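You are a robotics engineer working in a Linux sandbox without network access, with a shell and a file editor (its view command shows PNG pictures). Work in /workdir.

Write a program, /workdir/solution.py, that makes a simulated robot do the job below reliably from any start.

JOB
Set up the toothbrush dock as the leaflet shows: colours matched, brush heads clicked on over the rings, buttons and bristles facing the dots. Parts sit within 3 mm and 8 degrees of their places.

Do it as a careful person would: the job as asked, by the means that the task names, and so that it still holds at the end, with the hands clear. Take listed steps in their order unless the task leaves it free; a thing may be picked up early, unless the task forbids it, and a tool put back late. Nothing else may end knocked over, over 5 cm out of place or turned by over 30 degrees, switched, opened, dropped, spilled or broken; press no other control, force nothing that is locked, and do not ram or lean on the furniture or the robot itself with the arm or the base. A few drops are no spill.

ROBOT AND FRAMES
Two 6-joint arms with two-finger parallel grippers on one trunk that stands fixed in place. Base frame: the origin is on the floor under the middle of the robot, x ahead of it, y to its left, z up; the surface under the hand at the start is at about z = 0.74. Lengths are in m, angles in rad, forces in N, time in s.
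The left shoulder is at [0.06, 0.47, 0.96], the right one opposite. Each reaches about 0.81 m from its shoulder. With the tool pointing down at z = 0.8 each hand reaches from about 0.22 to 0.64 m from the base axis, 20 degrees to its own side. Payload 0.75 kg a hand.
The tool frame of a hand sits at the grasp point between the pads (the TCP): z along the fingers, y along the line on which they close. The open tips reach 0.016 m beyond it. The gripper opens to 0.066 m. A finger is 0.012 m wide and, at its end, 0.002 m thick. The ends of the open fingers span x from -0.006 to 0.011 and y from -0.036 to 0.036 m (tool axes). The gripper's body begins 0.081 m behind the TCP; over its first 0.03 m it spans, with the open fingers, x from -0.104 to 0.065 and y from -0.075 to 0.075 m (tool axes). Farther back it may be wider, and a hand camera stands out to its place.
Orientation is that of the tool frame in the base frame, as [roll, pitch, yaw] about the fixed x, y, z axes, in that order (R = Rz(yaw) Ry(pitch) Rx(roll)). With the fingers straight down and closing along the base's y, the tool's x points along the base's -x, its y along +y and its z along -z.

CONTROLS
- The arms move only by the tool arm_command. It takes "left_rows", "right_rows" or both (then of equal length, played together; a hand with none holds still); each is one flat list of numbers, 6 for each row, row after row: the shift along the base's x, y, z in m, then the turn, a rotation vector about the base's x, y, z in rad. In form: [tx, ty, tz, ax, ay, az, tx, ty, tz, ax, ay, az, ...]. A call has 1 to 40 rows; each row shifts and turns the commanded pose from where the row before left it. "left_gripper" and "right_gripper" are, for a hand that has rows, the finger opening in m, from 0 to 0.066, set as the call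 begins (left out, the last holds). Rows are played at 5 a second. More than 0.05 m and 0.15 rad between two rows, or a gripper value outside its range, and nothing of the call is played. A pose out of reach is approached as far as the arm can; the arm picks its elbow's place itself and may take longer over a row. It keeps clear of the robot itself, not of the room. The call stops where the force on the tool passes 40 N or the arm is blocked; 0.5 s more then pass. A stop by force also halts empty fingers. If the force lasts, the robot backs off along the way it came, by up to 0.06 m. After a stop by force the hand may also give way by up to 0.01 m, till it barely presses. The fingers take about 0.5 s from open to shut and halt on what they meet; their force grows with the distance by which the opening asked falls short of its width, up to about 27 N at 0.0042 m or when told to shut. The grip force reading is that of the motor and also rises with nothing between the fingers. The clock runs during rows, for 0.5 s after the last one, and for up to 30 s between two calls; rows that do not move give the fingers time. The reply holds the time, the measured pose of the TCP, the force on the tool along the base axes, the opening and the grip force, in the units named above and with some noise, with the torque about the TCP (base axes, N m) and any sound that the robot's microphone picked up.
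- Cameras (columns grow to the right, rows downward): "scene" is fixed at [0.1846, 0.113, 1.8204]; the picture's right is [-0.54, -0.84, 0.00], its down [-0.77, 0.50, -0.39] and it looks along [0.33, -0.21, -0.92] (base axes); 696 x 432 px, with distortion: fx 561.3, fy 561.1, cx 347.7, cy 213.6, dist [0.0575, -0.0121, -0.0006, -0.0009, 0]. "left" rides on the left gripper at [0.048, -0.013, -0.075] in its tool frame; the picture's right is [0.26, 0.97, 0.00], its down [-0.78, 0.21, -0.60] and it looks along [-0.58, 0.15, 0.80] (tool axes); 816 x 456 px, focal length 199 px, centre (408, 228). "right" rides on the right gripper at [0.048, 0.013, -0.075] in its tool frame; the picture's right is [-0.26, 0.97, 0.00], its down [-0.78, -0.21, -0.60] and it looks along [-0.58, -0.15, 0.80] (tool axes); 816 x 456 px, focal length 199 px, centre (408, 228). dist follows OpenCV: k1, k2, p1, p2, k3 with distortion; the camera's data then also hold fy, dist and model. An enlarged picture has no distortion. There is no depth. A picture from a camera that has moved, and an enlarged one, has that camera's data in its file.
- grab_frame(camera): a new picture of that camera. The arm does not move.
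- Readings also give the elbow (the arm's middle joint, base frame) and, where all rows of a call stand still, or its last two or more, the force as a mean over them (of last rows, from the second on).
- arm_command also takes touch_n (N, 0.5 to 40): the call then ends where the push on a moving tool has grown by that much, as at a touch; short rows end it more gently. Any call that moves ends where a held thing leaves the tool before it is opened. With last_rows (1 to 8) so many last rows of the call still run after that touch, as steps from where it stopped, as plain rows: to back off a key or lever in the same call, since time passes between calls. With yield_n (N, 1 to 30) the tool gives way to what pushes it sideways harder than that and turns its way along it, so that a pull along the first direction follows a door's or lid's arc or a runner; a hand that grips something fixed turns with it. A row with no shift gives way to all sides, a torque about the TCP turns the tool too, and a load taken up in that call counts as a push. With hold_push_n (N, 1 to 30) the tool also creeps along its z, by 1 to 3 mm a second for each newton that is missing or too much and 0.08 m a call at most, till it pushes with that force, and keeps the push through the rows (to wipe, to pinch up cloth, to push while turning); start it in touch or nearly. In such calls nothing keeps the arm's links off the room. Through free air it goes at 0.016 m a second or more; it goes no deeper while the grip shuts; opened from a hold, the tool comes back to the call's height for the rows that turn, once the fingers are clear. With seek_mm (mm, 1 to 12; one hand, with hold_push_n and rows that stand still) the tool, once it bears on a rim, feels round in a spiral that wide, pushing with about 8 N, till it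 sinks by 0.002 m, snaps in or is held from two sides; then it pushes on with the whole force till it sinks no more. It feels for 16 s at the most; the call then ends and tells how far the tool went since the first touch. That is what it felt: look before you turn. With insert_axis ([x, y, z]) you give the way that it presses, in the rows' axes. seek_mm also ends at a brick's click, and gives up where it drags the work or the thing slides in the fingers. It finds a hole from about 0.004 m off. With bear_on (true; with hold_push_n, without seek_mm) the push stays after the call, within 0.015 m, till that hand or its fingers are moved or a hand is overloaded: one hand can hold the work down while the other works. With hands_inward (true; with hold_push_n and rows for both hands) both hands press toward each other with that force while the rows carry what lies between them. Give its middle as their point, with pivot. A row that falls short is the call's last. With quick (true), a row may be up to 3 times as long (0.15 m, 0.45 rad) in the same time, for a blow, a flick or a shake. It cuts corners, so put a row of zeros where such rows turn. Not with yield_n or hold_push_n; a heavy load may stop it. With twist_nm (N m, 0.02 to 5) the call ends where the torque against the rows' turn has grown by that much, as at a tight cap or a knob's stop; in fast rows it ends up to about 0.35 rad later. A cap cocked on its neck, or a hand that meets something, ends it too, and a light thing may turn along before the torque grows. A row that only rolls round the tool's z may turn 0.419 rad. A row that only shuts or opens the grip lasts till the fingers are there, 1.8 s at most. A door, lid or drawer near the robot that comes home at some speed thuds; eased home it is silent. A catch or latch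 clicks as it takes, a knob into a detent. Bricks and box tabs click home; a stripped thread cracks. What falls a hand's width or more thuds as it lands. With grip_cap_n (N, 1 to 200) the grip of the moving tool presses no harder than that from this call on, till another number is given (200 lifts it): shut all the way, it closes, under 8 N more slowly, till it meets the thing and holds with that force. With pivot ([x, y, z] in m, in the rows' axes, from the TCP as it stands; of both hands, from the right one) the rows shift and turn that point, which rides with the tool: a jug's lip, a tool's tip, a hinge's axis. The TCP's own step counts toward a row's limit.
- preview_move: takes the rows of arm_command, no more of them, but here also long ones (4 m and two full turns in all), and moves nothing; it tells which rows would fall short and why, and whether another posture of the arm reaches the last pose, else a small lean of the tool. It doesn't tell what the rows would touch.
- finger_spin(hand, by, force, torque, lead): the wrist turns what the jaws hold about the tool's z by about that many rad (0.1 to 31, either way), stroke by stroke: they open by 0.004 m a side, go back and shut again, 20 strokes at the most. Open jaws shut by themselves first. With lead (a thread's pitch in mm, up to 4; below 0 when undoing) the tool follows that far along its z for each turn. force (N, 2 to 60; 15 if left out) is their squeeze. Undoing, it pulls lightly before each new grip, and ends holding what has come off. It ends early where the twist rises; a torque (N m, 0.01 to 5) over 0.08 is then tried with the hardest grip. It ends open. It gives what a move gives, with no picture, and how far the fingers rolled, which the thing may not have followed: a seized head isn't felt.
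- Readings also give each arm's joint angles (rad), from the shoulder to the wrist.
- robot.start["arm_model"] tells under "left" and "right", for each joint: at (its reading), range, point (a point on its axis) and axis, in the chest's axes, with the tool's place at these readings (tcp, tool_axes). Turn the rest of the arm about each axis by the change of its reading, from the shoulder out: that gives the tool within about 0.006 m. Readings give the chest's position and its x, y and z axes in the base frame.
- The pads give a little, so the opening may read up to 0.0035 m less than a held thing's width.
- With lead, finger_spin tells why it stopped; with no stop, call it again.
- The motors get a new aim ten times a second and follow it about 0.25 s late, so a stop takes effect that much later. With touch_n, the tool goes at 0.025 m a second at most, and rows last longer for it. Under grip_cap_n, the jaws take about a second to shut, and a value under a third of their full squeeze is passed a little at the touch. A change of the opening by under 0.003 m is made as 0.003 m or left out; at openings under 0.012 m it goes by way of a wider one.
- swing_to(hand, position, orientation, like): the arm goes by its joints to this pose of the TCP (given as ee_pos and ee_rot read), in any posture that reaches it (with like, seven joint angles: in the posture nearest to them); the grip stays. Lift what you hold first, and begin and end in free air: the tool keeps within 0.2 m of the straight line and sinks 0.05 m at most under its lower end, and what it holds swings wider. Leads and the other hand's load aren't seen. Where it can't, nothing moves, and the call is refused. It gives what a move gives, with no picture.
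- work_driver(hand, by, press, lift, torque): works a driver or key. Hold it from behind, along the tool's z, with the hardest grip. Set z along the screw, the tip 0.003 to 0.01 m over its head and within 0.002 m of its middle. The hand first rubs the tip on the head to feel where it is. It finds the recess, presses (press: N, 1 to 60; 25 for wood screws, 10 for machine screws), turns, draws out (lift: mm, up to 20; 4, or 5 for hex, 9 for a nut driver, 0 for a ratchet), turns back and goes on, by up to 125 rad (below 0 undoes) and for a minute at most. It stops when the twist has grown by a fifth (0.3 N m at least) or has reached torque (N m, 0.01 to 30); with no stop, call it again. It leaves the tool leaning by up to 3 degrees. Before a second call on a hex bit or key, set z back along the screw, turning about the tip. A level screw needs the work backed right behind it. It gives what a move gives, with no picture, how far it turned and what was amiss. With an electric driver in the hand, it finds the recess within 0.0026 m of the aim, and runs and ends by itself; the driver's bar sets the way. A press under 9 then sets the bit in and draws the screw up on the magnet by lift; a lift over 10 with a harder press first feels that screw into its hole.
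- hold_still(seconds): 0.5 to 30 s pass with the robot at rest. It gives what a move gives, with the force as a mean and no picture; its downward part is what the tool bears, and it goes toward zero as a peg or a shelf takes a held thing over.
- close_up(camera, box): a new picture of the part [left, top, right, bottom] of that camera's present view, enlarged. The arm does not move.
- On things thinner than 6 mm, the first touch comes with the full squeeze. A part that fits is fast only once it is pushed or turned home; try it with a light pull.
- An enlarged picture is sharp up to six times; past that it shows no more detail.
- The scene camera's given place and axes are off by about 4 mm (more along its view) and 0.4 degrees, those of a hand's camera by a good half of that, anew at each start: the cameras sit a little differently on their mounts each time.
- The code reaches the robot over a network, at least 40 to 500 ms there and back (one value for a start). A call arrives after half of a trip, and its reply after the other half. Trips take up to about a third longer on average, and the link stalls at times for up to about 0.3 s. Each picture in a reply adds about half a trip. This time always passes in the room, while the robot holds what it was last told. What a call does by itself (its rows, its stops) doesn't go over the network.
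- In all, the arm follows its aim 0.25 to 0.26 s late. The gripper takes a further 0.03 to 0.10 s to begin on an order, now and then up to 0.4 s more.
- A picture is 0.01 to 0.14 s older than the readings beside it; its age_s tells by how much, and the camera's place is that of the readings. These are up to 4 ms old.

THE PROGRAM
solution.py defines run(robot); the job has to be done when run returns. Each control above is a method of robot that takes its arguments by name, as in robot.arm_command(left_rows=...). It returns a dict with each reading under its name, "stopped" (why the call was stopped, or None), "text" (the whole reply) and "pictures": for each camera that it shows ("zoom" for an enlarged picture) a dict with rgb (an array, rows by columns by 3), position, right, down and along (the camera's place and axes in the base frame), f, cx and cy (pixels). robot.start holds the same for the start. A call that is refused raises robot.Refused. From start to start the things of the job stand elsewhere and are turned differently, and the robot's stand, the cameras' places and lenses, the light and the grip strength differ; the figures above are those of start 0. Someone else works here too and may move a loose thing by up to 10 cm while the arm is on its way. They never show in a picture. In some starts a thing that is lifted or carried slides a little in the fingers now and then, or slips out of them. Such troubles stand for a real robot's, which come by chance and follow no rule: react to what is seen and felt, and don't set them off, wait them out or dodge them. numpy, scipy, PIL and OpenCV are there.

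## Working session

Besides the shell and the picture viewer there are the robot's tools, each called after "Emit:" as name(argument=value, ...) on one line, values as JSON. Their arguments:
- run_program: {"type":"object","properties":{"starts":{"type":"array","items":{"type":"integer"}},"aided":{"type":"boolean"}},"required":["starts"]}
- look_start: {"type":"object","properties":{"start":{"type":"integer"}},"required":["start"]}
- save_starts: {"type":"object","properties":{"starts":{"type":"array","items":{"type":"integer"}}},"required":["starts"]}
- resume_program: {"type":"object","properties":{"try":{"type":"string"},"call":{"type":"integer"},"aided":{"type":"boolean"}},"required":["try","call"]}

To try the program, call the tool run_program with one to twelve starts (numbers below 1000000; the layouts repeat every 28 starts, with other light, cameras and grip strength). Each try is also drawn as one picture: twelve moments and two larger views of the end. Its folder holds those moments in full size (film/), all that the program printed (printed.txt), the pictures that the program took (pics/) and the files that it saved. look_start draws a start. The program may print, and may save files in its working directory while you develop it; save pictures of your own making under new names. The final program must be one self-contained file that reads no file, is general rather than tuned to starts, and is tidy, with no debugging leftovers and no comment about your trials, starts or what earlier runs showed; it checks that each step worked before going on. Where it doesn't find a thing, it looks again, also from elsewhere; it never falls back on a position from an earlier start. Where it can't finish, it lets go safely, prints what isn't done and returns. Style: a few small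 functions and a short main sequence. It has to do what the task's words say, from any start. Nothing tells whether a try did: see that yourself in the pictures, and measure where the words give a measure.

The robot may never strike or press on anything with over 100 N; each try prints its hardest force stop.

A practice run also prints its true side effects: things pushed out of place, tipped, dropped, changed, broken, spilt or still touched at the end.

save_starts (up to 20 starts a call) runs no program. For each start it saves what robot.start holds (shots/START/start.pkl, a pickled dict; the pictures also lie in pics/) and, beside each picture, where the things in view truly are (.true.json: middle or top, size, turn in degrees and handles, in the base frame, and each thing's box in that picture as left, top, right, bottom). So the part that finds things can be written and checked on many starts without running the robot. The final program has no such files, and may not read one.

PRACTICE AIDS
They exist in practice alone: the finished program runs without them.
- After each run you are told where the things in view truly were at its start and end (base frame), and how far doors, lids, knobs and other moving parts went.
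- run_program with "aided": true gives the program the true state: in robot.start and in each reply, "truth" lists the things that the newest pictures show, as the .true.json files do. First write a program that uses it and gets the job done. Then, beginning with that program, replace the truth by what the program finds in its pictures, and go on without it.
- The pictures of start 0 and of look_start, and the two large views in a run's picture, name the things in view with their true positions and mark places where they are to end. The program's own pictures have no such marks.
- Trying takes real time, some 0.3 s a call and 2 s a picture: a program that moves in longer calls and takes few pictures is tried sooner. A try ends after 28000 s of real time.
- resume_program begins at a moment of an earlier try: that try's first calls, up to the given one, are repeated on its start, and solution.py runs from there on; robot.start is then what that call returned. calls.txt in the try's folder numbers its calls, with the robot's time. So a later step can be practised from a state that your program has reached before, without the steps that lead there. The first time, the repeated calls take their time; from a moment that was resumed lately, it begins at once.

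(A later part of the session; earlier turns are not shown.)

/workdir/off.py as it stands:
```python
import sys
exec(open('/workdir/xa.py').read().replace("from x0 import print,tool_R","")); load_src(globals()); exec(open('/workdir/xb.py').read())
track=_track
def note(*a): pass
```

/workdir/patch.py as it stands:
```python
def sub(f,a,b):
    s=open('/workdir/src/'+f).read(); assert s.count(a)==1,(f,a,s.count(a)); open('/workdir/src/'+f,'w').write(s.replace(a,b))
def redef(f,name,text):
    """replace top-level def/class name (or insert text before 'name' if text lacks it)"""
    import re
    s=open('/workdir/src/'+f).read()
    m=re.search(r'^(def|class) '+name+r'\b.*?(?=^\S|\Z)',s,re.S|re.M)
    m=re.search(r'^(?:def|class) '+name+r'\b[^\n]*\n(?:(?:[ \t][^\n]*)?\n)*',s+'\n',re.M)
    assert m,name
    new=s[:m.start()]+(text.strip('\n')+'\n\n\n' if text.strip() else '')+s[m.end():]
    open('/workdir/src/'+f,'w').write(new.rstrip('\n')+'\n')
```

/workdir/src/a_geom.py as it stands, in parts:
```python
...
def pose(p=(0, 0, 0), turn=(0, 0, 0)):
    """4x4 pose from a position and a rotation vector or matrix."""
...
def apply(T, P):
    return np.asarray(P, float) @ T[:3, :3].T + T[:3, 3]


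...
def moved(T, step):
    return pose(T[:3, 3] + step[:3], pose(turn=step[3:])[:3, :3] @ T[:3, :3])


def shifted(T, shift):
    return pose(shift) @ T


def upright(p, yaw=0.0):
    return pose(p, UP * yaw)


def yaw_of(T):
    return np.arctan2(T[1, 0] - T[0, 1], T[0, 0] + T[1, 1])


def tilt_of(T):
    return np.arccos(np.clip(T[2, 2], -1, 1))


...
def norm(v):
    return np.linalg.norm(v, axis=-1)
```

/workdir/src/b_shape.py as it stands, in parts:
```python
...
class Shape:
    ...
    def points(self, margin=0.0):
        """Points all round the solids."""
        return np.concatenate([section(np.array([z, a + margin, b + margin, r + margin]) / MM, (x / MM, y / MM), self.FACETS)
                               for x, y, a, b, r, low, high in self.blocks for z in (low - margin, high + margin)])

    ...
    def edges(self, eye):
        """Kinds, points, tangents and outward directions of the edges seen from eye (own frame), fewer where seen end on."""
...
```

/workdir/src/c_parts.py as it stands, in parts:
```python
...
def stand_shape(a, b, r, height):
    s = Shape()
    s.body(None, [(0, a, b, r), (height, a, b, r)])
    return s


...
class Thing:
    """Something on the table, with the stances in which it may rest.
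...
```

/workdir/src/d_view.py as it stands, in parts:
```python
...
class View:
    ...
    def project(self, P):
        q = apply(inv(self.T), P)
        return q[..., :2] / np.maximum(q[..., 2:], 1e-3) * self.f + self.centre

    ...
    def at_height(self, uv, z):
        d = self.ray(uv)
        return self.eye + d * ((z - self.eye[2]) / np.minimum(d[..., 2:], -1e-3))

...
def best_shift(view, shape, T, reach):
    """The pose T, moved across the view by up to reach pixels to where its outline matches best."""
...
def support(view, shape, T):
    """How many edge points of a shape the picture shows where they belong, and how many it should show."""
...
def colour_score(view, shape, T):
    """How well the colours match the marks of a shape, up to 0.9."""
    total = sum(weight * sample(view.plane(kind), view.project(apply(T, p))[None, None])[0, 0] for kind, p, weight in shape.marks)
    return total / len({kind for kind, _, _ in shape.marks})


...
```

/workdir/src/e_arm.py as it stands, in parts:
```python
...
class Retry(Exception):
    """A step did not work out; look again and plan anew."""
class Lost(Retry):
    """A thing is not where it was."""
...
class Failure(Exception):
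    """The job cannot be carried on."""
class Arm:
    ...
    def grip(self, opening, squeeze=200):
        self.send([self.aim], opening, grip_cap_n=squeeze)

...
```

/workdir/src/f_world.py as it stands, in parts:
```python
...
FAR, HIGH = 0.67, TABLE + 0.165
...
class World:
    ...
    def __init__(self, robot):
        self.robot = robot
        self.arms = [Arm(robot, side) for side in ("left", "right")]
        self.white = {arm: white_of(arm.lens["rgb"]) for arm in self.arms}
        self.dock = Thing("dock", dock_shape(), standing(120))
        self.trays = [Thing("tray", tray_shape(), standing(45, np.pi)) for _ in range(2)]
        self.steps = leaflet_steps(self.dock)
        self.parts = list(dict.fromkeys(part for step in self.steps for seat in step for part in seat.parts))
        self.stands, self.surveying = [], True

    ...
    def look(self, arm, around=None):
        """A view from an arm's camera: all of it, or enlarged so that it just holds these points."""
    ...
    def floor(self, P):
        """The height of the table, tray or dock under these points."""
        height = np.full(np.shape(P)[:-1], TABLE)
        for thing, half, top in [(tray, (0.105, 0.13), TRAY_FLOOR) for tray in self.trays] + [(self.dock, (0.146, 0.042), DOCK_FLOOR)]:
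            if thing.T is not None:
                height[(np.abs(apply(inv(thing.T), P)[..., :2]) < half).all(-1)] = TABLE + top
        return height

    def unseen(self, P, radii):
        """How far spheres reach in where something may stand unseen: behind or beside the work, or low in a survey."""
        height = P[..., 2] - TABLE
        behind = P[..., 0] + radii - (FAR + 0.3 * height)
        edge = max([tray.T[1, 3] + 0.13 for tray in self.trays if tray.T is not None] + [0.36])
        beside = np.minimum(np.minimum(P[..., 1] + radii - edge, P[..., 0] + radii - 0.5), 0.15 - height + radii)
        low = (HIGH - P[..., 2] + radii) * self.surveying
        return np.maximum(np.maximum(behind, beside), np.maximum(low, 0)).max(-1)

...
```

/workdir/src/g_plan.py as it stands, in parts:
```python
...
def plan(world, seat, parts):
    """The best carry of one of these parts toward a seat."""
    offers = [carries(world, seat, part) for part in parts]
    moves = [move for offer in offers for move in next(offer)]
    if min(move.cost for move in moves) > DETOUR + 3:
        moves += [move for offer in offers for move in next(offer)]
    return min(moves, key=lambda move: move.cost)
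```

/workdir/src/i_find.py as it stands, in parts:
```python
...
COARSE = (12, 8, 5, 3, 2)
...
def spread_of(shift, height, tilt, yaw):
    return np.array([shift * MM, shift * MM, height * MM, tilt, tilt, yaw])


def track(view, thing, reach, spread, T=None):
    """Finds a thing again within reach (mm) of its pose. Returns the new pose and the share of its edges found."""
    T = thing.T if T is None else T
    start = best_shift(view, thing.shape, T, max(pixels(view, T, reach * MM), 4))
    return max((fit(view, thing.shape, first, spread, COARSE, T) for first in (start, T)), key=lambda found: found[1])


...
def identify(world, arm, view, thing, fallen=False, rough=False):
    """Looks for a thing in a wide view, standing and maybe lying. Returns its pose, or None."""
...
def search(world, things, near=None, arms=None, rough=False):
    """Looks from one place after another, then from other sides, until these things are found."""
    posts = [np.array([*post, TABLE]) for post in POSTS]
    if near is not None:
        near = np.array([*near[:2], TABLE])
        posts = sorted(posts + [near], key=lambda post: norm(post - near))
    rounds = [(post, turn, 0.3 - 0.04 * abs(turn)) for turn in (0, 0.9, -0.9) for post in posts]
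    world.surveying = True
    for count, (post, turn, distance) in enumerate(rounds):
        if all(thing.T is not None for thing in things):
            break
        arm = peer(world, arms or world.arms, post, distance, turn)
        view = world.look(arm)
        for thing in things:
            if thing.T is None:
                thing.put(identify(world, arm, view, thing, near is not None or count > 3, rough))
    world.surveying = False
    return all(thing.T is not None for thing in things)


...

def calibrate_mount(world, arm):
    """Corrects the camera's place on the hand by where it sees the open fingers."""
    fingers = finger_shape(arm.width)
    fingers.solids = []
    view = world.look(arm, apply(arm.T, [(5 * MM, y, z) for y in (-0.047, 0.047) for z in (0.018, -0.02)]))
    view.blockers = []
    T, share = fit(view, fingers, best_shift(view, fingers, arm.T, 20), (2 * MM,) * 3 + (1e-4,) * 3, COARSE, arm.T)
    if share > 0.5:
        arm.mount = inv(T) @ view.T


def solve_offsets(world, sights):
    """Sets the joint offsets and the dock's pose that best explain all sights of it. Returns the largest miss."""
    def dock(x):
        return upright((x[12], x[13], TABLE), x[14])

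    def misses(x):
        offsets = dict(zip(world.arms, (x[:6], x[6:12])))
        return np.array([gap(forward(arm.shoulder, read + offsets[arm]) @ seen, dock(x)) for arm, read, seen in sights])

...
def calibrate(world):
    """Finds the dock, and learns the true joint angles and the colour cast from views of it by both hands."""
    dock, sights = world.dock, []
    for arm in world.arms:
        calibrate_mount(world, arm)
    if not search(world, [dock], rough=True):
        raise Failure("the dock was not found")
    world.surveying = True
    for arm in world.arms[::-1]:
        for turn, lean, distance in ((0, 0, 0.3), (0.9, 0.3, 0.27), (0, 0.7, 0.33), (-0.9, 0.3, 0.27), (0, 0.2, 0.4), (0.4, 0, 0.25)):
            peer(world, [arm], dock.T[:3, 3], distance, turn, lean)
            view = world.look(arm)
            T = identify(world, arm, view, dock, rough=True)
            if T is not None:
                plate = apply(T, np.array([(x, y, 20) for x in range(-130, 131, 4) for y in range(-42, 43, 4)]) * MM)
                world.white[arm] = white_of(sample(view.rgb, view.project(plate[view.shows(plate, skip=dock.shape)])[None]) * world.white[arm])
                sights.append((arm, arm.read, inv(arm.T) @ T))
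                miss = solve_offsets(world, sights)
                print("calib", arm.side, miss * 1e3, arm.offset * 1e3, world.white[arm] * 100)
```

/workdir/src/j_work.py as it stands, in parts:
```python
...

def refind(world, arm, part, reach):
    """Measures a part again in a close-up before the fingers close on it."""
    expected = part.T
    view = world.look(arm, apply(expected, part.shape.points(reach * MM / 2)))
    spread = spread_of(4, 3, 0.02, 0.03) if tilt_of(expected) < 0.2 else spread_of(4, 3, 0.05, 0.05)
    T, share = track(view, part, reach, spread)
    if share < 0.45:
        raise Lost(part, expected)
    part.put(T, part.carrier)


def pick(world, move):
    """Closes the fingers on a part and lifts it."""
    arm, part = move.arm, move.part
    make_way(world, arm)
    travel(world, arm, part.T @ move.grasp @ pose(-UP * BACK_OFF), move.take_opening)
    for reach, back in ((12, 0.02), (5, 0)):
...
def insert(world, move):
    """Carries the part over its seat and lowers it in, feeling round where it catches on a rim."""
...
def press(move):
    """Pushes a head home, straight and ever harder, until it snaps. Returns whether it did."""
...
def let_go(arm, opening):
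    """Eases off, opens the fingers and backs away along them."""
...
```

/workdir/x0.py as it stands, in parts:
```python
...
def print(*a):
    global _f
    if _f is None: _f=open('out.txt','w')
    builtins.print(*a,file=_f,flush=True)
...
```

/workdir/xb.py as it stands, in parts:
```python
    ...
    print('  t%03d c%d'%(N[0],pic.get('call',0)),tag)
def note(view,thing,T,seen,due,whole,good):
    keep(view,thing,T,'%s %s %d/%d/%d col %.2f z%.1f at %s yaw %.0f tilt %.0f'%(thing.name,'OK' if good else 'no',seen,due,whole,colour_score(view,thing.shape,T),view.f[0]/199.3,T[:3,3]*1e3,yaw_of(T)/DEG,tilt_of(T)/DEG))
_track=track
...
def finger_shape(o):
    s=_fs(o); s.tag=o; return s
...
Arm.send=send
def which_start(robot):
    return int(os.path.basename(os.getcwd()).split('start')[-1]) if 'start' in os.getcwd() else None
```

```bash
cd /workdir && python3 - <<'EOF'
from patch import *
redef('i_find.py','pixels','''
def pixels(view, shape, T, length):
    return length * view.f[0] / norm(apply(T, shape.middle) - view.eye)
''')
sub('i_find.py','max(pixels(view, T, reach * MM), 4)','max(pixels(view, thing.shape, T, reach * MM), 4)')
redef('i_find.py','examine','''
def best_turn(view, shape, T, spread):
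    """The best fit among the turns of a pose about its own axis, and by how many edge points it beats the others."""
    found = [fit(view, shape, T @ pose(turn=UP * roll), spread, (18,) + COARSE)[0] for roll in np.arange(8) * 45 * DEG]
    scores = np.array([support(view, shape, placed) @ [2, -1] for placed in found])
    best = found[scores.argmax()]
    others = [score for score, placed in zip(scores, found) if norm(gap(best, placed)[3:]) > 30 * DEG]
    return best, scores.max() - max(others, default=0)


def examine(world, arm, thing, T, rough=False):
    """Checks a proposed pose in a close-up. Returns the refined pose, or None."""
    shape, is_part = thing.shape, thing in world.parts
    thing.put(T)
    view = world.look(arm, apply(T, shape.points(0.015)))
    thing.put(None)
    spread = spread_of(10, 4, 0.02, 0.3) if tilt_of(T) < 0.5 else spread_of(10, 4, 0.2, 0.2)
    found, keyed = [], is_part and thing.keyed
    for roll in np.arange(4 if keyed else 1) * 90 * DEG:
        start = T @ pose(turn=UP * roll)
        middle = apply(start, shape.middle)
        seen_at = apply(best_shift(view, shape, start, pixels(view, shape, T, 0.014)), shape.middle)
        height = middle[2] + is_part * (world.floor(seen_at) - TABLE)
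        start = shifted(start, view.at_height(view.project(seen_at), height) - middle)
        found.append(fit(view, shape, start, spread_of(20, 20, 0.08, 0.1) if rough else spread, (18,) + COARSE)[0])
    T, lead = max(found, key=lambda placed: support(view, shape, placed) @ [2, -1]), np.inf
    if keyed and colour_score(view, shape, T) > 0.1:
        T, lead = best_turn(view, shape, T, spread)
    seen, due = support(view, shape, T)
    whole = len(shape.edges(apply(inv(T), view.eye))[1])
    good = seen > 0.56 * due and seen > 0.47 * whole and colour_score(view, shape, T) > 0.15 and lead > 12
    note(view, thing, T, seen, due, whole, good, lead)
    return T if good else None
''')
redef('i_find.py','facing','')
redef('i_find.py','calibrate_mount','''
def calibrate_mount(world, arm):
    """Corrects the camera's place on the hand by where it sees the open fingers."""
    fingers = finger_shape(arm.width)
    fingers.solids = []
    view = world.look(arm, apply(arm.T, [(5 * MM, y, z) for y in (-0.047, 0.047) for z in (0.018, -0.02)]))
    view.blockers = []
    T, share = fit(view, fingers, best_shift(view, fingers, arm.T, 60), spread_of(4, 4, 1e-4, 1e-4), COARSE, arm.T)
    print("mount", arm.side, share, gap(arm.T, T) * 1e3)
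    if share > 0.7:
        arm.mount = inv(T) @ view.T
''')
sub('i_find.py','read + offsets[arm]) @ seen','read + offsets[arm]) @ arm.mount @ seen')
sub('i_find.py','inv(arm.T) @ T))','inv(view.T) @ T))')
sub('i_find.py','''            view = world.look(arm)
            T = identify(world, arm, view, dock, rough=True)
            if T is not None:
''','''            if arm.mount is arm.given_mount:
                calibrate_mount(world, arm)
            view, last = world.look(arm), dock.T
            T = identify(world, arm, view, dock, rough=True)
            dock.put(last)
            if T is not None:
''')
redef('i_find.py','survey','''
def survey(world, near=None):
    """Finds the dock, the trays and all loose parts anew, and notes the holders and pegs in which parts stand."""
    loose = [part for part in world.parts if part.carrier is None]
    things = [world.dock] * (near is not None) + sorted(loose + world.trays, key=lambda thing: (thing.kind == "tray") + 2 * (thing.kind == "ring"))
    world.high = max([HIGH] + [apply(thing.T, thing.shape.points())[:, 2].max() + 0.015 for thing in world.things if not isinstance(thing.carrier, Arm)])
    for thing in things:
        thing.put(None)
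    search(world, things, near)
    for thing in [world.dock] + loose:
        if thing.T is None:
            raise Failure("the " + thing.name + " was not found")
    for thing in world.trays + [world.dock]:
        if thing.T is not None:
            thing.put(upright((*thing.T[:2, 3], TABLE), yaw_of(thing.T)))
    for part in loose:
        if part.kind in STANDS and tilt_of(part.T) < 0.2 and world.floor(part.T[:3, 3]) > TABLE:
            world.stands.append(Thing(part.kind + " stand", stand_shape(*STANDS[part.kind])))
            world.stands[-1].put(part.T)
''')
sub('f_world.py','self.stands, self.surveying = [], True','self.stands, self.surveying, self.high = [], True, HIGH')
sub('f_world.py','low = (HIGH - P','low = (self.high - P')
redef('j_work.py','refind','''
def refind(world, arm, part, reach):
    """Measures a part again in a close-up before the fingers close on it."""
    expected = part.T
    view = world.look(arm, apply(expected, part.shape.points(reach * MM / 2)))
    spread = spread_of(4, 3, 0.02, 0.03) if tilt_of(expected) < 0.2 else spread_of(4, 3, 0.05, 0.05)
    T, share = track(view, part, reach, spread)
    if share < 0.45:
        raise Lost(part, expected)
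    if part.keyed and share < 0.7:
        turned, lead = best_turn(view, part.shape, T, spread_of(4, 3, 0.02, 0.3))
        if lead > 12 and norm(gap(T, turned)[3:]) > 30 * DEG:
            part.put(turned)
            raise Retry("the " + part.name + " faces another way")
    part.put(T)
''')
redef('j_work.py','place','''
def check_seat(world, arm, move):
    """Looks whether the part that was let go has stayed where it belongs."""
    part, seat = move.part, move.seat
    view = world.look(arm, np.r_[apply(part.T, part.shape.points(0.006)), apply(move.goal, np.r_[np.eye(3), -np.eye(3)] * 0.035)])
    if seat.base is not None:
        seat.base.put(track(view, seat.base, 6, spread_of(4, 4, 0.015, 0.02))[0], seat.base.carrier)
    T, share = track(view, part, 6, spread_of(3, 3, 0.04, 0.05))
    miss = gap(move.goal, T)
    print("placed", part.name, seat.name, "%.2f" % share, miss * 1e3)
    part.put(T)
    if share < 0.35:
        raise Lost(part, T)
    if seat.base is not None:
        if norm(miss[:3]) > 3 * MM or norm(miss[3:5 + part.keyed]) > 7 * DEG:
            raise Retry("the " + part.name + " does not sit right")
        part.put(move.goal, seat.base)
        seat.part = part


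def place(world, move):
    """Seats the carried part, or stands it on a spot."""
    arm, part, seat = move.arm, move.part, move.seat
    insert(world, move)
    snapped = part.kind != "head" or seat.base is None or press(move)
    let_go(arm, move.leave_opening)
    if not snapped:
        raise Retry("the head did not snap on")
    part.put(move.goal, seat.base)
    check_seat(world, arm, move)
''')
redef('j_work.py','fill','''
def carry(world, seat):
    """Takes a part to a seat, or to a free spot on the way there."""
    held = [arm.load for arm in world.arms if arm.load]
    if not held:
        move = plan(world, seat, [part for part in seat.parts if part.carrier is None])
        print(">>", seat.name, move.arm.side, "%.1f" % move.cost, move.seat.name, move.grasp[:3, 3] * 1e3, "lean %.0f" % (np.arccos(-move.grasp[2, 2]) / DEG))
        if move.cost >= NO_WAY:
            raise Failure("no way to " + seat.name)
        pick(world, move)
        held = [move.part]
    move = plan(world, seat, held)
    print("  >", "%.1f" % move.cost, move.seat.name)
    if move.cost >= NO_WAY:
        raise Failure("no way to " + seat.name)
    place(world, move)


def recover(world, trouble):
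    """Finds out what the hands still hold, gets them clear, and looks for what has moved."""
    near = trouble.near if isinstance(trouble, Lost) else None
    for arm in world.arms:
        if arm.load:
            arm.grip(0, arm.load.squeeze)
            if arm.width < 4 * MM:
                near = arm.load.T[:3, 3]
                arm.load.put(arm.load.T)
                arm.load = None
                arm.grip(OPEN)
    if near is not None:
        survey(world, near)


def fill(world, seat):
    """Gets a part into a seat, trying again after troubles."""
    for _ in range(8):
        try:
            carry(world, seat)
        except Retry as trouble:
            print("!! RETRY", trouble)
            recover(world, trouble)
        if seat.part:
            return
    raise Failure("no luck with " + seat.name)
''')
s=open('xb.py').read()
s=s.replace("def note(view,thing,T,seen,due,whole,good):","def note(view,thing,T,seen,due,whole,good,lead):").replace("tilt %.0f'%(","tilt %.0f lead %.0f'%(").replace("tilt_of(T)/DEG))","tilt_of(T)/DEG,lead))")
s=s.replace("def which_start",'''FL=[]
_follow=Arm.follow
def follow(self,path,*a,**k):
    b,s0=self.read.copy(),self.slack.copy()
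    _follow(self,path,*a,**k)
    FL.append((self.side,b,np.array(path)-self.offset,s0,self.read.copy(),self.slack.copy(),k.get('touching',False))); pickle.dump(FL,open('fl.pkl','wb'))
Arm.follow=follow
def which_start''')
open('xb.py','w').write(s)
EOF
python3 -c "exec(open('/workdir/off.py').read())"
```

```text
(no output)
```

Emit:
run_program(starts=[27,1,3], aided=true)

```text
start 27: the program crashed; ended at 1096 s after 650 calls; force stops 0; side effects: tb ring yellow is still touched; picture: runs/024_start27/film.png
truly, at the start (base frame, m): toothbrush dock middle [0.424, -0.041, 0.761], turned -137.0 degrees; teal toothbrush handle middle [0.429, 0.311, 0.82], turned -78.0 degrees; teal marker ring middle [0.556, -0.453, 0.749], turned -153.0 degrees; pink toothbrush handle middle [0.52, 0.217, 0.82], turned -78.0 degrees; pink marker ring middle [0.416, -0.5, 0.744], turned 35.0 degrees; blue toothbrush handle middle [0.451, 0.203, 0.82], turned -78.0 degrees; blue marker ring middle [0.48, -0.237, 0.744], turned 98.0 degrees; yellow toothbrush handle middle [0.498, 0.325, 0.82], turned -78.0 degrees; yellow marker ring middle [0.434, -0.336, 0.749], turned 130.0 degrees; rinse beaker middle [0.634, -0.192, 0.781], turned 41.0 degrees; sand timer middle [0.427, 0.254, 0.785], turned 30.0 degrees; brush head middle [0.468, -0.299, 0.785], turned -90.0 degrees; brush head middle [0.468, -0.343, 0.785], turned -90.0 degrees; brush head middle [0.468, -0.387, 0.785], turned -90.0 degrees; brush head middle [0.468, -0.431, 0.785], turned -90.0 degrees; brush head tray middle [0.465, -0.365, 0.749], turned -90.0 degrees
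truly, at the end (base frame, m): toothbrush dock middle [0.409, -0.059, 0.761], turned -137.0 degrees; teal toothbrush handle middle [0.475, -0.004, 0.837], turned -138.0 degrees; teal marker ring middle [0.475, -0.005, 0.891], turned 155.0 degrees; pink toothbrush handle middle [0.443, -0.035, 0.837], turned -137.0 degrees; pink marker ring middle [0.443, -0.034, 0.891], turned -41.0 degrees; blue toothbrush handle middle [0.411, -0.065, 0.837], turned -137.0 degrees; blue marker ring middle [0.411, -0.065, 0.891], turned -142.0 degrees; yellow toothbrush handle middle [0.379, -0.095, 0.837], turned -136.0 degrees; yellow marker ring middle [0.321, -0.471, 1.033], turned 159.0 degrees; rinse beaker middle [0.634, -0.192, 0.781], turned 41.0 degrees; sand timer middle [0.427, 0.254, 0.785], turned 30.0 degrees; brush head middle [0.467, -0.298, 0.785], turned -90.0 degrees; brush head middle [0.467, -0.342, 0.785], turned -90.0 degrees; brush head middle [0.467, -0.386, 0.785], turned -90.0 degrees; brush head middle [0.467, -0.43, 0.785], turned -90.0 degrees; blue pyjama top middle [0.643, 0.579, 0.776], its own corners (two of the hem, then the upper outer ends) [[0.564, 0.575, 0.745], [0.636, 0.583, 0.745], [0.692, 0.481, 0.745], [0.588, 0.656, 0.745]], the middle of its top edge [0.727, 0.556, 0.749], 20% lying open
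Traceback (most recent call last):
  File "/workdir/src/j_work.py", line 211, in fill
    carry(world, seat)
    ~~~~~^^^^^^^^^^^^^
  File "/workdir/src/j_work.py", line 189, in carry
    place(world, move)
    ~~~~~^^^^^^^^^^^^^
  File "/workdir/src/j_work.py", line 166, in place
    insert(world, move)
    ~~~~~~^^^^^^^^^^^^^
  File "/workdir/src/j_work.py", line 104, in insert
    sight(world, move)
    ~~~~~^^^^^^^^^^^^^
  File "/workdir/src/j_work.py", line 75, in sight
    raise Lost(base, base.T)
<run_path>.Lost: the yellow handle is not where it was

During handling of the above exception, another exception occurred:

Traceback (most recent call last):
  File "solution.py", line 8, in run
    fill(w,seat); checkpoint(w,seat.name+' %.0f'%(time.time()-t))
    ~~~~^^^^^^^^
  File "/workdir/src/j_work.py", line 214, in fill
    recover(world, trouble)
    ~~~~~~~^^^^^^^^^^^^^^^^
  File "/workdir/src/j_work.py", line 204, in recover
    survey(world, near)
    ~~~~~~^^^^^^^^^^^^^
  File "/workdir/src/i_find.py", line 118, in survey
    raise Failure("the " + thing.name + " was not found")
<run_path>.Failure: the dock was not found

start 1: the program crashed; ended at 1151 s after 662 calls; force stops 0; side effects: none; picture: runs/024_start1/film.png
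truly, at the start (base frame, m): toothbrush dock middle [0.475, -0.089, 0.761], turned -1.0 degrees; teal toothbrush handle middle [0.503, 0.267, 0.82], turned -94.0 degrees; teal marker ring middle [0.353, -0.318, 0.744], turned -164.0 degrees; pink toothbrush handle middle [0.566, 0.153, 0.82], turned -94.0 degrees; pink marker ring middle [0.561, -0.358, 0.749], turned -68.0 degrees; blue toothbrush handle middle [0.496, 0.158, 0.82], turned -94.0 degrees; blue marker ring middle [0.525, -0.227, 0.744], turned -141.0 degrees; yellow toothbrush handle middle [0.573, 0.263, 0.82], turned -94.0 degrees; yellow marker ring middle [0.349, -0.425, 0.744], turned -149.0 degrees; rinse beaker middle [0.638, -0.224, 0.781], turned 120.0 degrees; sand timer middle [0.43, 0.295, 0.785], turned 29.0 degrees; brush head middle [0.518, -0.299, 0.785], turned -90.0 degrees; brush head middle [0.518, -0.343, 0.785], turned -90.0 degrees; brush head middle [0.518, -0.387, 0.785], turned -90.0 degrees; brush head middle [0.518, -0.431, 0.785], turned -90.0 degrees; brush head tray middle [0.515, -0.365, 0.749], turned -90.0 degrees
truly, at the end (base frame, m): toothbrush dock middle [0.475, -0.089, 0.761], turned -1.0 degrees; teal toothbrush handle middle [0.503, 0.267, 0.82], turned -94.0 degrees; teal marker ring middle [0.353, -0.318, 0.744], turned -164.0 degrees; pink toothbrush handle middle [0.438, -0.095, 0.835], turned -27.0 degrees; pink marker ring middle [0.561, -0.358, 0.749], turned -68.0 degrees; blue toothbrush handle middle [0.479, -0.083, 0.837], turned 0.0 degrees; blue marker ring middle [0.525, -0.227, 0.744], turned -141.0 degrees; yellow toothbrush handle middle [0.521, -0.084, 0.837], turned -2.0 degrees; yellow marker ring middle [0.349, -0.425, 0.744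], turned -149.0 degrees; rinse beaker middle [0.638, -0.224, 0.781], turned 120.0 degrees; sand timer middle [0.43, 0.295, 0.785], turned 29.0 degrees; brush head middle [0.518, -0.299, 0.785], turned -90.0 degrees; brush head middle [0.518, -0.343, 0.785], turned -90.0 degrees; brush head middle [0.518, -0.387, 0.785], turned -90.0 degrees; brush head middle [0.518, -0.431, 0.785], turned -90.0 degrees; handle tray middle [0.495, 0.213, 0.748], turned -94.0 degrees
Traceback (most recent call last):
  File "solution.py", line 8, in run
    fill(w,seat); checkpoint(w,seat.name+' %.0f'%(time.time()-t))
    ~~~~^^^^^^^^
  File "/workdir/src/j_work.py", line 211, in fill
    carry(world, seat)
    ~~~~~^^^^^^^^^^^^^
  File "/workdir/src/j_work.py", line 182, in carry
    raise Failure("no way to " + seat.name)
<run_path>.Failure: no way to pink handle

start 3: the program crashed; ended at 2535 s after 1634 calls; force stops 0; side effects: tb head4 is still touched; picture: runs/024_start3/film.png
truly, at the start (base frame, m): toothbrush dock middle [0.447, -0.095, 0.761], turned -7.0 degrees; teal toothbrush handle middle [0.427, 0.335, 0.82], turned -87.0 degrees; teal marker ring middle [0.639, -0.491, 0.744], turned -81.0 degrees; pink toothbrush handle middle [0.504, 0.229, 0.82], turned -87.0 degrees; pink marker ring middle [0.295, -0.422, 0.744], turned -124.0 degrees; blue toothbrush handle middle [0.434, 0.225, 0.82], turned -87.0 degrees; blue marker ring middle [0.327, -0.266, 0.744], turned -148.0 degrees; yellow toothbrush handle middle [0.497, 0.339, 0.82], turned -87.0 degrees; yellow marker ring middle [0.43, -0.451, 0.749], turned 12.0 degrees; rinse beaker middle [0.549, -0.305, 0.786], turned 98.0 degrees; sand timer middle [0.318, 0.121, 0.78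], turned -66.0 degrees; brush head middle [0.468, -0.299, 0.785], turned -90.0 degrees; brush head middle [0.468, -0.343, 0.785], turned -90.0 degrees; brush head middle [0.468, -0.387, 0.785], turned -90.0 degrees; brush head middle [0.468, -0.431, 0.785], turned -90.0 degrees; brush head tray middle [0.465, -0.365, 0.749], turned -90.0 degrees
truly, at the end (base frame, m): toothbrush dock middle [0.446, -0.094, 0.761], turned -7.0 degrees; teal toothbrush handle middle [0.362, -0.078, 0.837], turned -9.0 degrees; teal marker ring middle [0.362, -0.078, 0.891], turned -44.0 degrees; pink toothbrush handle middle [0.365, 0.004, 0.751], turned 70.0 degrees; pink marker ring middle [0.3, -0.662, 0.744], turned 95.0 degrees; blue toothbrush handle middle [0.449, -0.089, 0.837], turned -7.0 degrees; blue marker ring middle [0.449, -0.088, 0.891], turned -106.0 degrees; yellow toothbrush handle middle [0.493, -0.094, 0.837], turned -8.0 degrees; yellow marker ring middle [0.492, -0.094, 0.891], turned -35.0 degrees; rinse beaker middle [0.549, -0.306, 0.786], turned 97.0 degrees; sand timer middle [0.318, 0.121, 0.78], turned -66.0 degrees; brush head middle [0.493, -0.096, 0.935], turned -9.0 degrees; brush head middle [0.449, -0.091, 0.935], turned -8.0 degrees; brush head middle [0.467, -0.388, 0.785], turned -90.0 degrees; brush head middle [0.43, -0.116, 1.063], turned -52.0 degrees; handle tray middle [0.426, 0.28, 0.748], turned -87.0 degrees
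Traceback (most recent call last):
  File "solution.py", line 8, in run
    fill(w,seat); checkpoint(w,seat.name+' %.0f'%(time.time()-t))
    ~~~~^^^^^^^^
  File "/workdir/src/j_work.py", line 217, in fill
    raise Failure("no luck with " + seat.name)
<run_path>.Failure: no luck with pink brush head
```

```bash
cd /workdir; for s in 27 1 3; do echo "--- $s"; grep -E "^(==|>>|  >|!!|  !!|placed|attempt|mount)" runs/024_start$s/out.txt | cut -c1-150; done
```

```text
--- 27
mount left 0.7720588235294118 [-0.6  0.6 -1.8  0.   0.  -0. ]
mount right 0.9104477611940298 [ 0.5  0.2 -0.6 -0.   0.   0. ]
== checkpoint 43 calib 69
== checkpoint 180 survey 319
>> teal handle left 0.3 teal handle [  0.    0.  112.9] lean 30
  > 0.0 teal handle
attempt 0 teal handle [  1.4  -0.8  -0.9  -7.5 -18.9   2.1]
placed teal handle teal handle 0.89 [ 1.5 -0.7 -1.4 -0.  -4.6 11.9]
== checkpoint 211 teal handle 373
>> pink handle left 5.2 pink handle [  0.    0.  112.9] lean 30
  > 2.5 pink handle
attempt 0 pink handle [  1.4  -0.9  -0.8   0.7 -15.5   5.9]
placed pink handle pink handle 0.88 [ 1.5 -0.8 -1.1 -2.2 -7.3 15.2]
== checkpoint 240 pink handle 421
>> blue handle left 2.2 blue handle [  0.    0.  112.9] lean 30
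  > 2.1 blue handle
attempt 0 blue handle [  1.2  -0.7  -0.8  13.  -14.3   1.7]
placed blue handle blue handle 0.88 [ 1.3 -0.8 -1.3 -2.1 -4.9  6.5]
== checkpoint 269 blue handle 472
>> yellow handle left 2.2 yellow handle [  0.    0.  112.9] lean 30
  > 2.2 yellow handle
attempt 0 yellow handle [  1.3  -0.8  -0.4  -4.7 -29.   -1.5]
placed yellow handle yellow handle 0.91 [ 1.6 -0.7 -1.6  0.3 -5.9  8.7]
== checkpoint 299 yellow handle 525
>> teal ring right 3.1 teal ring [-0.  -3.  18.4] lean 30
  > 2.3 teal ring
attempt 0 teal ring [  3.7   1.6   6.6 -17.   47.1  11.7]
attempt 1 teal ring [ -2.5  -1.9   1.9  -2.5 -39.7  -5.6]
placed teal ring teal ring 0.55 [ -0.5  -0.6   0.5 -16.6  21.2  -1.8]
== checkpoint 338 teal ring 591
>> pink ring right 2.3 pink ring [ 1.5 -2.6 18.4] lean 30
  > 2.1 pink ring
attempt 0 pink ring [ 1.6  0.6 -1.   5.7 -7.  11.5]
placed pink ring pink ring 0.58 [ -0.3  -0.   -0.  -22.8  29.5   0. ]
== checkpoint 368 pink ring 638
>> blue ring right 2.4 blue ring [-0.8  2.9 18.4] lean 30
  > 2.2 blue ring
attempt 0 blue ring [  0.4  -0.2   0.    7.7 -10.3   2. ]
placed blue ring blue ring 0.69 [  0.1  -0.2   0.  -16.1  20.4  -0.7]
== checkpoint 397 blue ring 682
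>> yellow ring right 2.6 yellow ring [-2.6  1.5 18.4] lean 30
  > 2.1 yellow ring
!! RETRY the yellow ring is not seen in the fingers
  > 2.1 yellow ring
!! RETRY the yellow handle is not where it was
--- 1
mount left 0.7388059701492538 [-5.1 -2.3  0.5  0.   0.  -0. ]
mount right 0.7058823529411765 [-0.1  0.4 -1.8 -0.   0.   0. ]
== checkpoint 45 calib 65
== checkpoint 110 survey 177
>> yellow handle left 9.4 spot [  0.    1.8 112.7] lean 15
  > 9.3 spot
  !! c123 left ['heard: thud', 'stopped in row 25 (left hand): the held thing left the tool; the commanded pose is now the measured one'] stopped in r
!! RETRY stopped in row 25 (left hand): the held thing left the tool; the commanded pose is now the measured one
>> yellow handle right 13.1 spot [ 0.   3.7 63.9] lean 62
!! RETRY the fingers did not get round the yellow handle
>> yellow handle right 17.0 spot [ 0.   3.7 63.9] lean 62
  > 11.1 spot
attempt 0 yellow handle [ 0.8  2.2 -0.1  5.4  0.8 -6. ]
placed yellow handle spot 0.85 [ 1.3  2.5 -0.4 -9.3 -7.8  6.4]
>> yellow handle right 0.3 yellow handle [  0.    0.  112.9] lean 30
  > 0.1 yellow handle
attempt 0 yellow handle [ 0.3  1.4 -0.8 17.5  3.5 -9.3]
placed yellow handle yellow handle 0.86 [  0.3   2.1  -0.8  13.   -1.1 -13. ]
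== checkpoint 359 yellow handle 659
>> blue handle left 9.5 spot [  1.8   0.  116.7] lean 15
  > 9.4 spot
attempt 0 blue handle [ 0.3 -1.3 -1.1  1.8 -1.7  3.2]
placed blue handle spot 0.74 [ 1.1 -4.  -1.2  3.2 -3.6  2.5]
>> blue handle right 0.3 blue handle [  0.    0.  116.9] lean 30
  > 0.1 blue handle
attempt 0 blue handle [  1.2  -0.1  -0.9   0.7 -14.8   7.2]
placed blue handle blue handle 0.82 [ 0.5  0.  -1.2 -0.6 -0.4 17.2]
== checkpoint 421 blue handle 799
>> pink handle left 9.6 spot [  0.    1.8 112.7] lean 15
  > 9.4 spot
attempt 0 pink handle [-0.3  0.1 -0.9 -1.2 -5.8  1.6]
placed pink handle spot 0.82 [-0.6 -0.3 -0.9  1.3 -2.4 -1.9]
>> pink handle right 0.3 pink handle [  1.8   0.  116.7] lean 15
!! RETRY the pink handle is not seen in the fingers
  > 0.1 pink handle
!! RETRY the pink handle is not seen in the fingers
  > 0.2 pink handle
  !! c473 right ['stopped in row 1 (right hand): the held thing left the tool; the commanded pose is now the measured one'] stopped in row 1 (right ha
!! RETRY stopped in row 1 (right hand): the held thing left the tool; the commanded pose is now the measured one
>> pink handle right 1003.1 pink handle [-2.3  0.  62.5] lean 50
--- 3
mount left 0.8732394366197183 [ 0.9 -0.8 -4.7 -0.   0.   0. ]
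mount right 0.7313432835820896 [-0.5 -0.8 -0.3 -0.   0.   0. ]
== checkpoint 45 calib 69
== checkpoint 254 survey 410
>> yellow handle left 9.4 spot [  0.    1.8 112.7] lean 15
  > 9.3 spot
attempt 0 yellow handle [  0.7  -1.6  -1.8  -2.7  -8.1 -12.4]
placed yellow handle spot 0.80 [  1.8  -1.3  -1.8  -1.8  -5.8 -11.2]
>> yellow handle right 0.1 yellow handle [  0.    0.  112.9] lean 30
  > 0.1 yellow handle
attempt 0 yellow handle [  0.7   1.8  -0.7  18.    9.  -13.7]
placed yellow handle yellow handle 0.85 [ 0.2  1.5 -1.3  0.8  0.8 -2.2]
== checkpoint 315 yellow handle 548
>> blue handle left 9.5 spot [ -0.   -1.8 112.7] lean 15
  > 9.3 spot
attempt 0 blue handle [ -0.3   0.6  -1.8  14.5  11.3 -14.7]
placed blue handle spot 0.85 [ -0.3   0.   -2.3  -1.9   0.6 -22.9]
>> blue handle right 0.2 blue handle [ 0.   0.  80.9] lean 30
!! RETRY the blue handle faces another way
>> blue handle right 3.0 blue handle [  3.5   0.  116. ] lean 0
!! RETRY the blue handle faces another way
>> blue handle right 0.2 blue handle [ 0.   0.  80.9] lean 30
  > 0.1 blue handle
attempt 0 blue handle [  3.4  -0.8  17.3  -4.4 -31.3   2.7]
attempt 1 blue handle [  2.6  -1.    6.   14.9 -21.8 -13.1]
attempt 2 blue handle [  2.3  -1.2   1.1  -4.9 -35.7   4.2]
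placed blue handle blue handle 0.75 [ 1.8 -0.6 -1.2 -3.8 -8.7 10.7]
== checkpoint 407 blue handle 744
>> pink handle left 2.7 pink handle [-1.2  0.  80.8] lean 40
  > 2.2 pink handle
attempt 0 pink handle [  2.7   0.5  10.2   3.7 -18.1  -5.8]
attempt 1 pink handle [ 2.1  0.1 10.1 24.   6.9  0.4]
attempt 2 pink handle [  1.2   0.1  -0.6  20.7   0.7 -18. ]
placed pink handle pink handle 0.74 [  1.5   0.   -1.1   0.7  -6.  -10.4]
== checkpoint 464 pink handle 833
>> teal handle left 0.9 teal handle [ 0.   0.  80.9] lean 30
  > 0.6 teal handle
attempt 0 teal handle [  4.6   0.2  -0.3  -6.  -35.1 -17.5]
placed teal handle teal handle 0.70 [  0.1  -0.3  -1.2   0.4   4.8 -39. ]
== checkpoint 494 teal handle 891
>> yellow ring right 2.5 yellow ring [-0.  -3.  18.4] lean 30
  > 2.5 yellow ring
attempt 0 yellow ring [-0.2 -0.1  0.3 20.9 -8.7  5.3]
placed yellow ring yellow ring 0.70 [  0.1  -0.1   0.3 -15.    3.4  -0.1]
== checkpoint 525 yellow ring 938
>> blue ring right 5.9 blue ring [ 0.3 -0.1 18. ] lean 15
  > 2.4 blue ring
attempt 0 blue ring [  0.1   0.3   0.5  12.2 -16.    4. ]
placed blue ring blue ring 0.63 [  1.3   0.1  -2.2 -21.2  20.1  -0.2]
== checkpoint 555 blue ring 977
>> pink ring right 2.5 pink ring [ 0.8 -2.9 18.4] lean 30
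  > 2.3 pink ring
attempt 0 pink ring [2.4 1.9 8.5 1.5 1.5 9.9]
attempt 1 pink ring [  2.4   2.4   8.3 -10.6  13.3  -2.7]
attempt 2 pink ring [ 0.4  0.1 -0.1 22.7 -7.6  5.9]
placed pink ring pink ring 0.65 [-1.  -0.4  1.   2.   1.  -0.3]
== checkpoint 603 pink ring 1048
>> teal ring right 2.3 teal ring [-2.9 -0.8 18.4] lean 30
  > 2.2 teal ring
attempt 0 teal ring [ -0.2  -0.7   0.8  42.  -25.9  22.2]
placed teal ring teal ring 0.55 [-0.2 -0.7  0.6 -6.4  3.1 -0.5]
== checkpoint 633 teal ring 1088
>> yellow brush head right 2.2 yellow brush head [ 0.7  0.7 21.6] lean 15
  > 1.7 yellow brush head
!! RETRY the head is not seen in the fingers
  > 1.7 yellow brush head
attempt 0 head [-0.7 -0.4  5.2 24.5 -6.8 11.6]
  !! c666 right ['heard: snap'] None
placed head yellow brush head 0.56 [ 0.4  0.2  0.7  5.7 -0.7 -1.1]
== checkpoint 670 yellow brush head 1169
>> blue brush head right 2.7 blue brush head [ 0.5  0.9 21.6] lean 15
!! RETRY the head faces another way
>> blue brush head right 3.1 blue brush head [ 0.7  0.7 21.6] lean 15
  > 1.7 blue brush head
!! RETRY the head is not seen in the fingers
  > 1.7 blue brush head
!! RETRY the head is not seen in the fingers
  > 1.7 blue brush head
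!! RETRY the head is not seen in the fingers
  > 1.7 blue brush head
!! RETRY the head is not seen in the fingers
  > 1.7 blue brush head
!! RETRY the head is not seen in the fingers
  > 1.7 blue brush head
attempt 0 head [ -0.3  -0.4   5.    7.  -22.5   1.3]
  !! c722 right ['heard: snap'] None
placed head blue brush head 0.58 [ 0.5  0.1 -0.3 -9.8  4.8  8.7]
== checkpoint 726 blue brush head 1314
>> pink brush head right 2.4 pink brush head [ 1.   0.3 21.6] lean 15
!! RETRY the head is not where it was
>> pink brush head right 2.7 pink brush head [-1.   0.3 21.6] lean 15
  > 3.7 pink brush head
attempt 0 head [  0.6   0.    9.9  25.7  22.2 -14.8]
!! RETRY the pink handle is not where it was
  !! c913 right ['heard: thud, thud'] None
  > 2.9 pink brush head
!! RETRY the pink handle is not where it was
  > 2.3 pink brush head
!! RETRY the pink handle is not where it was
  > 2.1 pink brush head
!! RETRY the pink handle is not where it was
  > 2.3 pink brush head
!! RETRY the pink handle is not where it was
  > 3.0 pink brush head
!! RETRY the pink handle is not where it was
  > 3.1 pink brush head
!! RETRY the pink handle is not where it was
```

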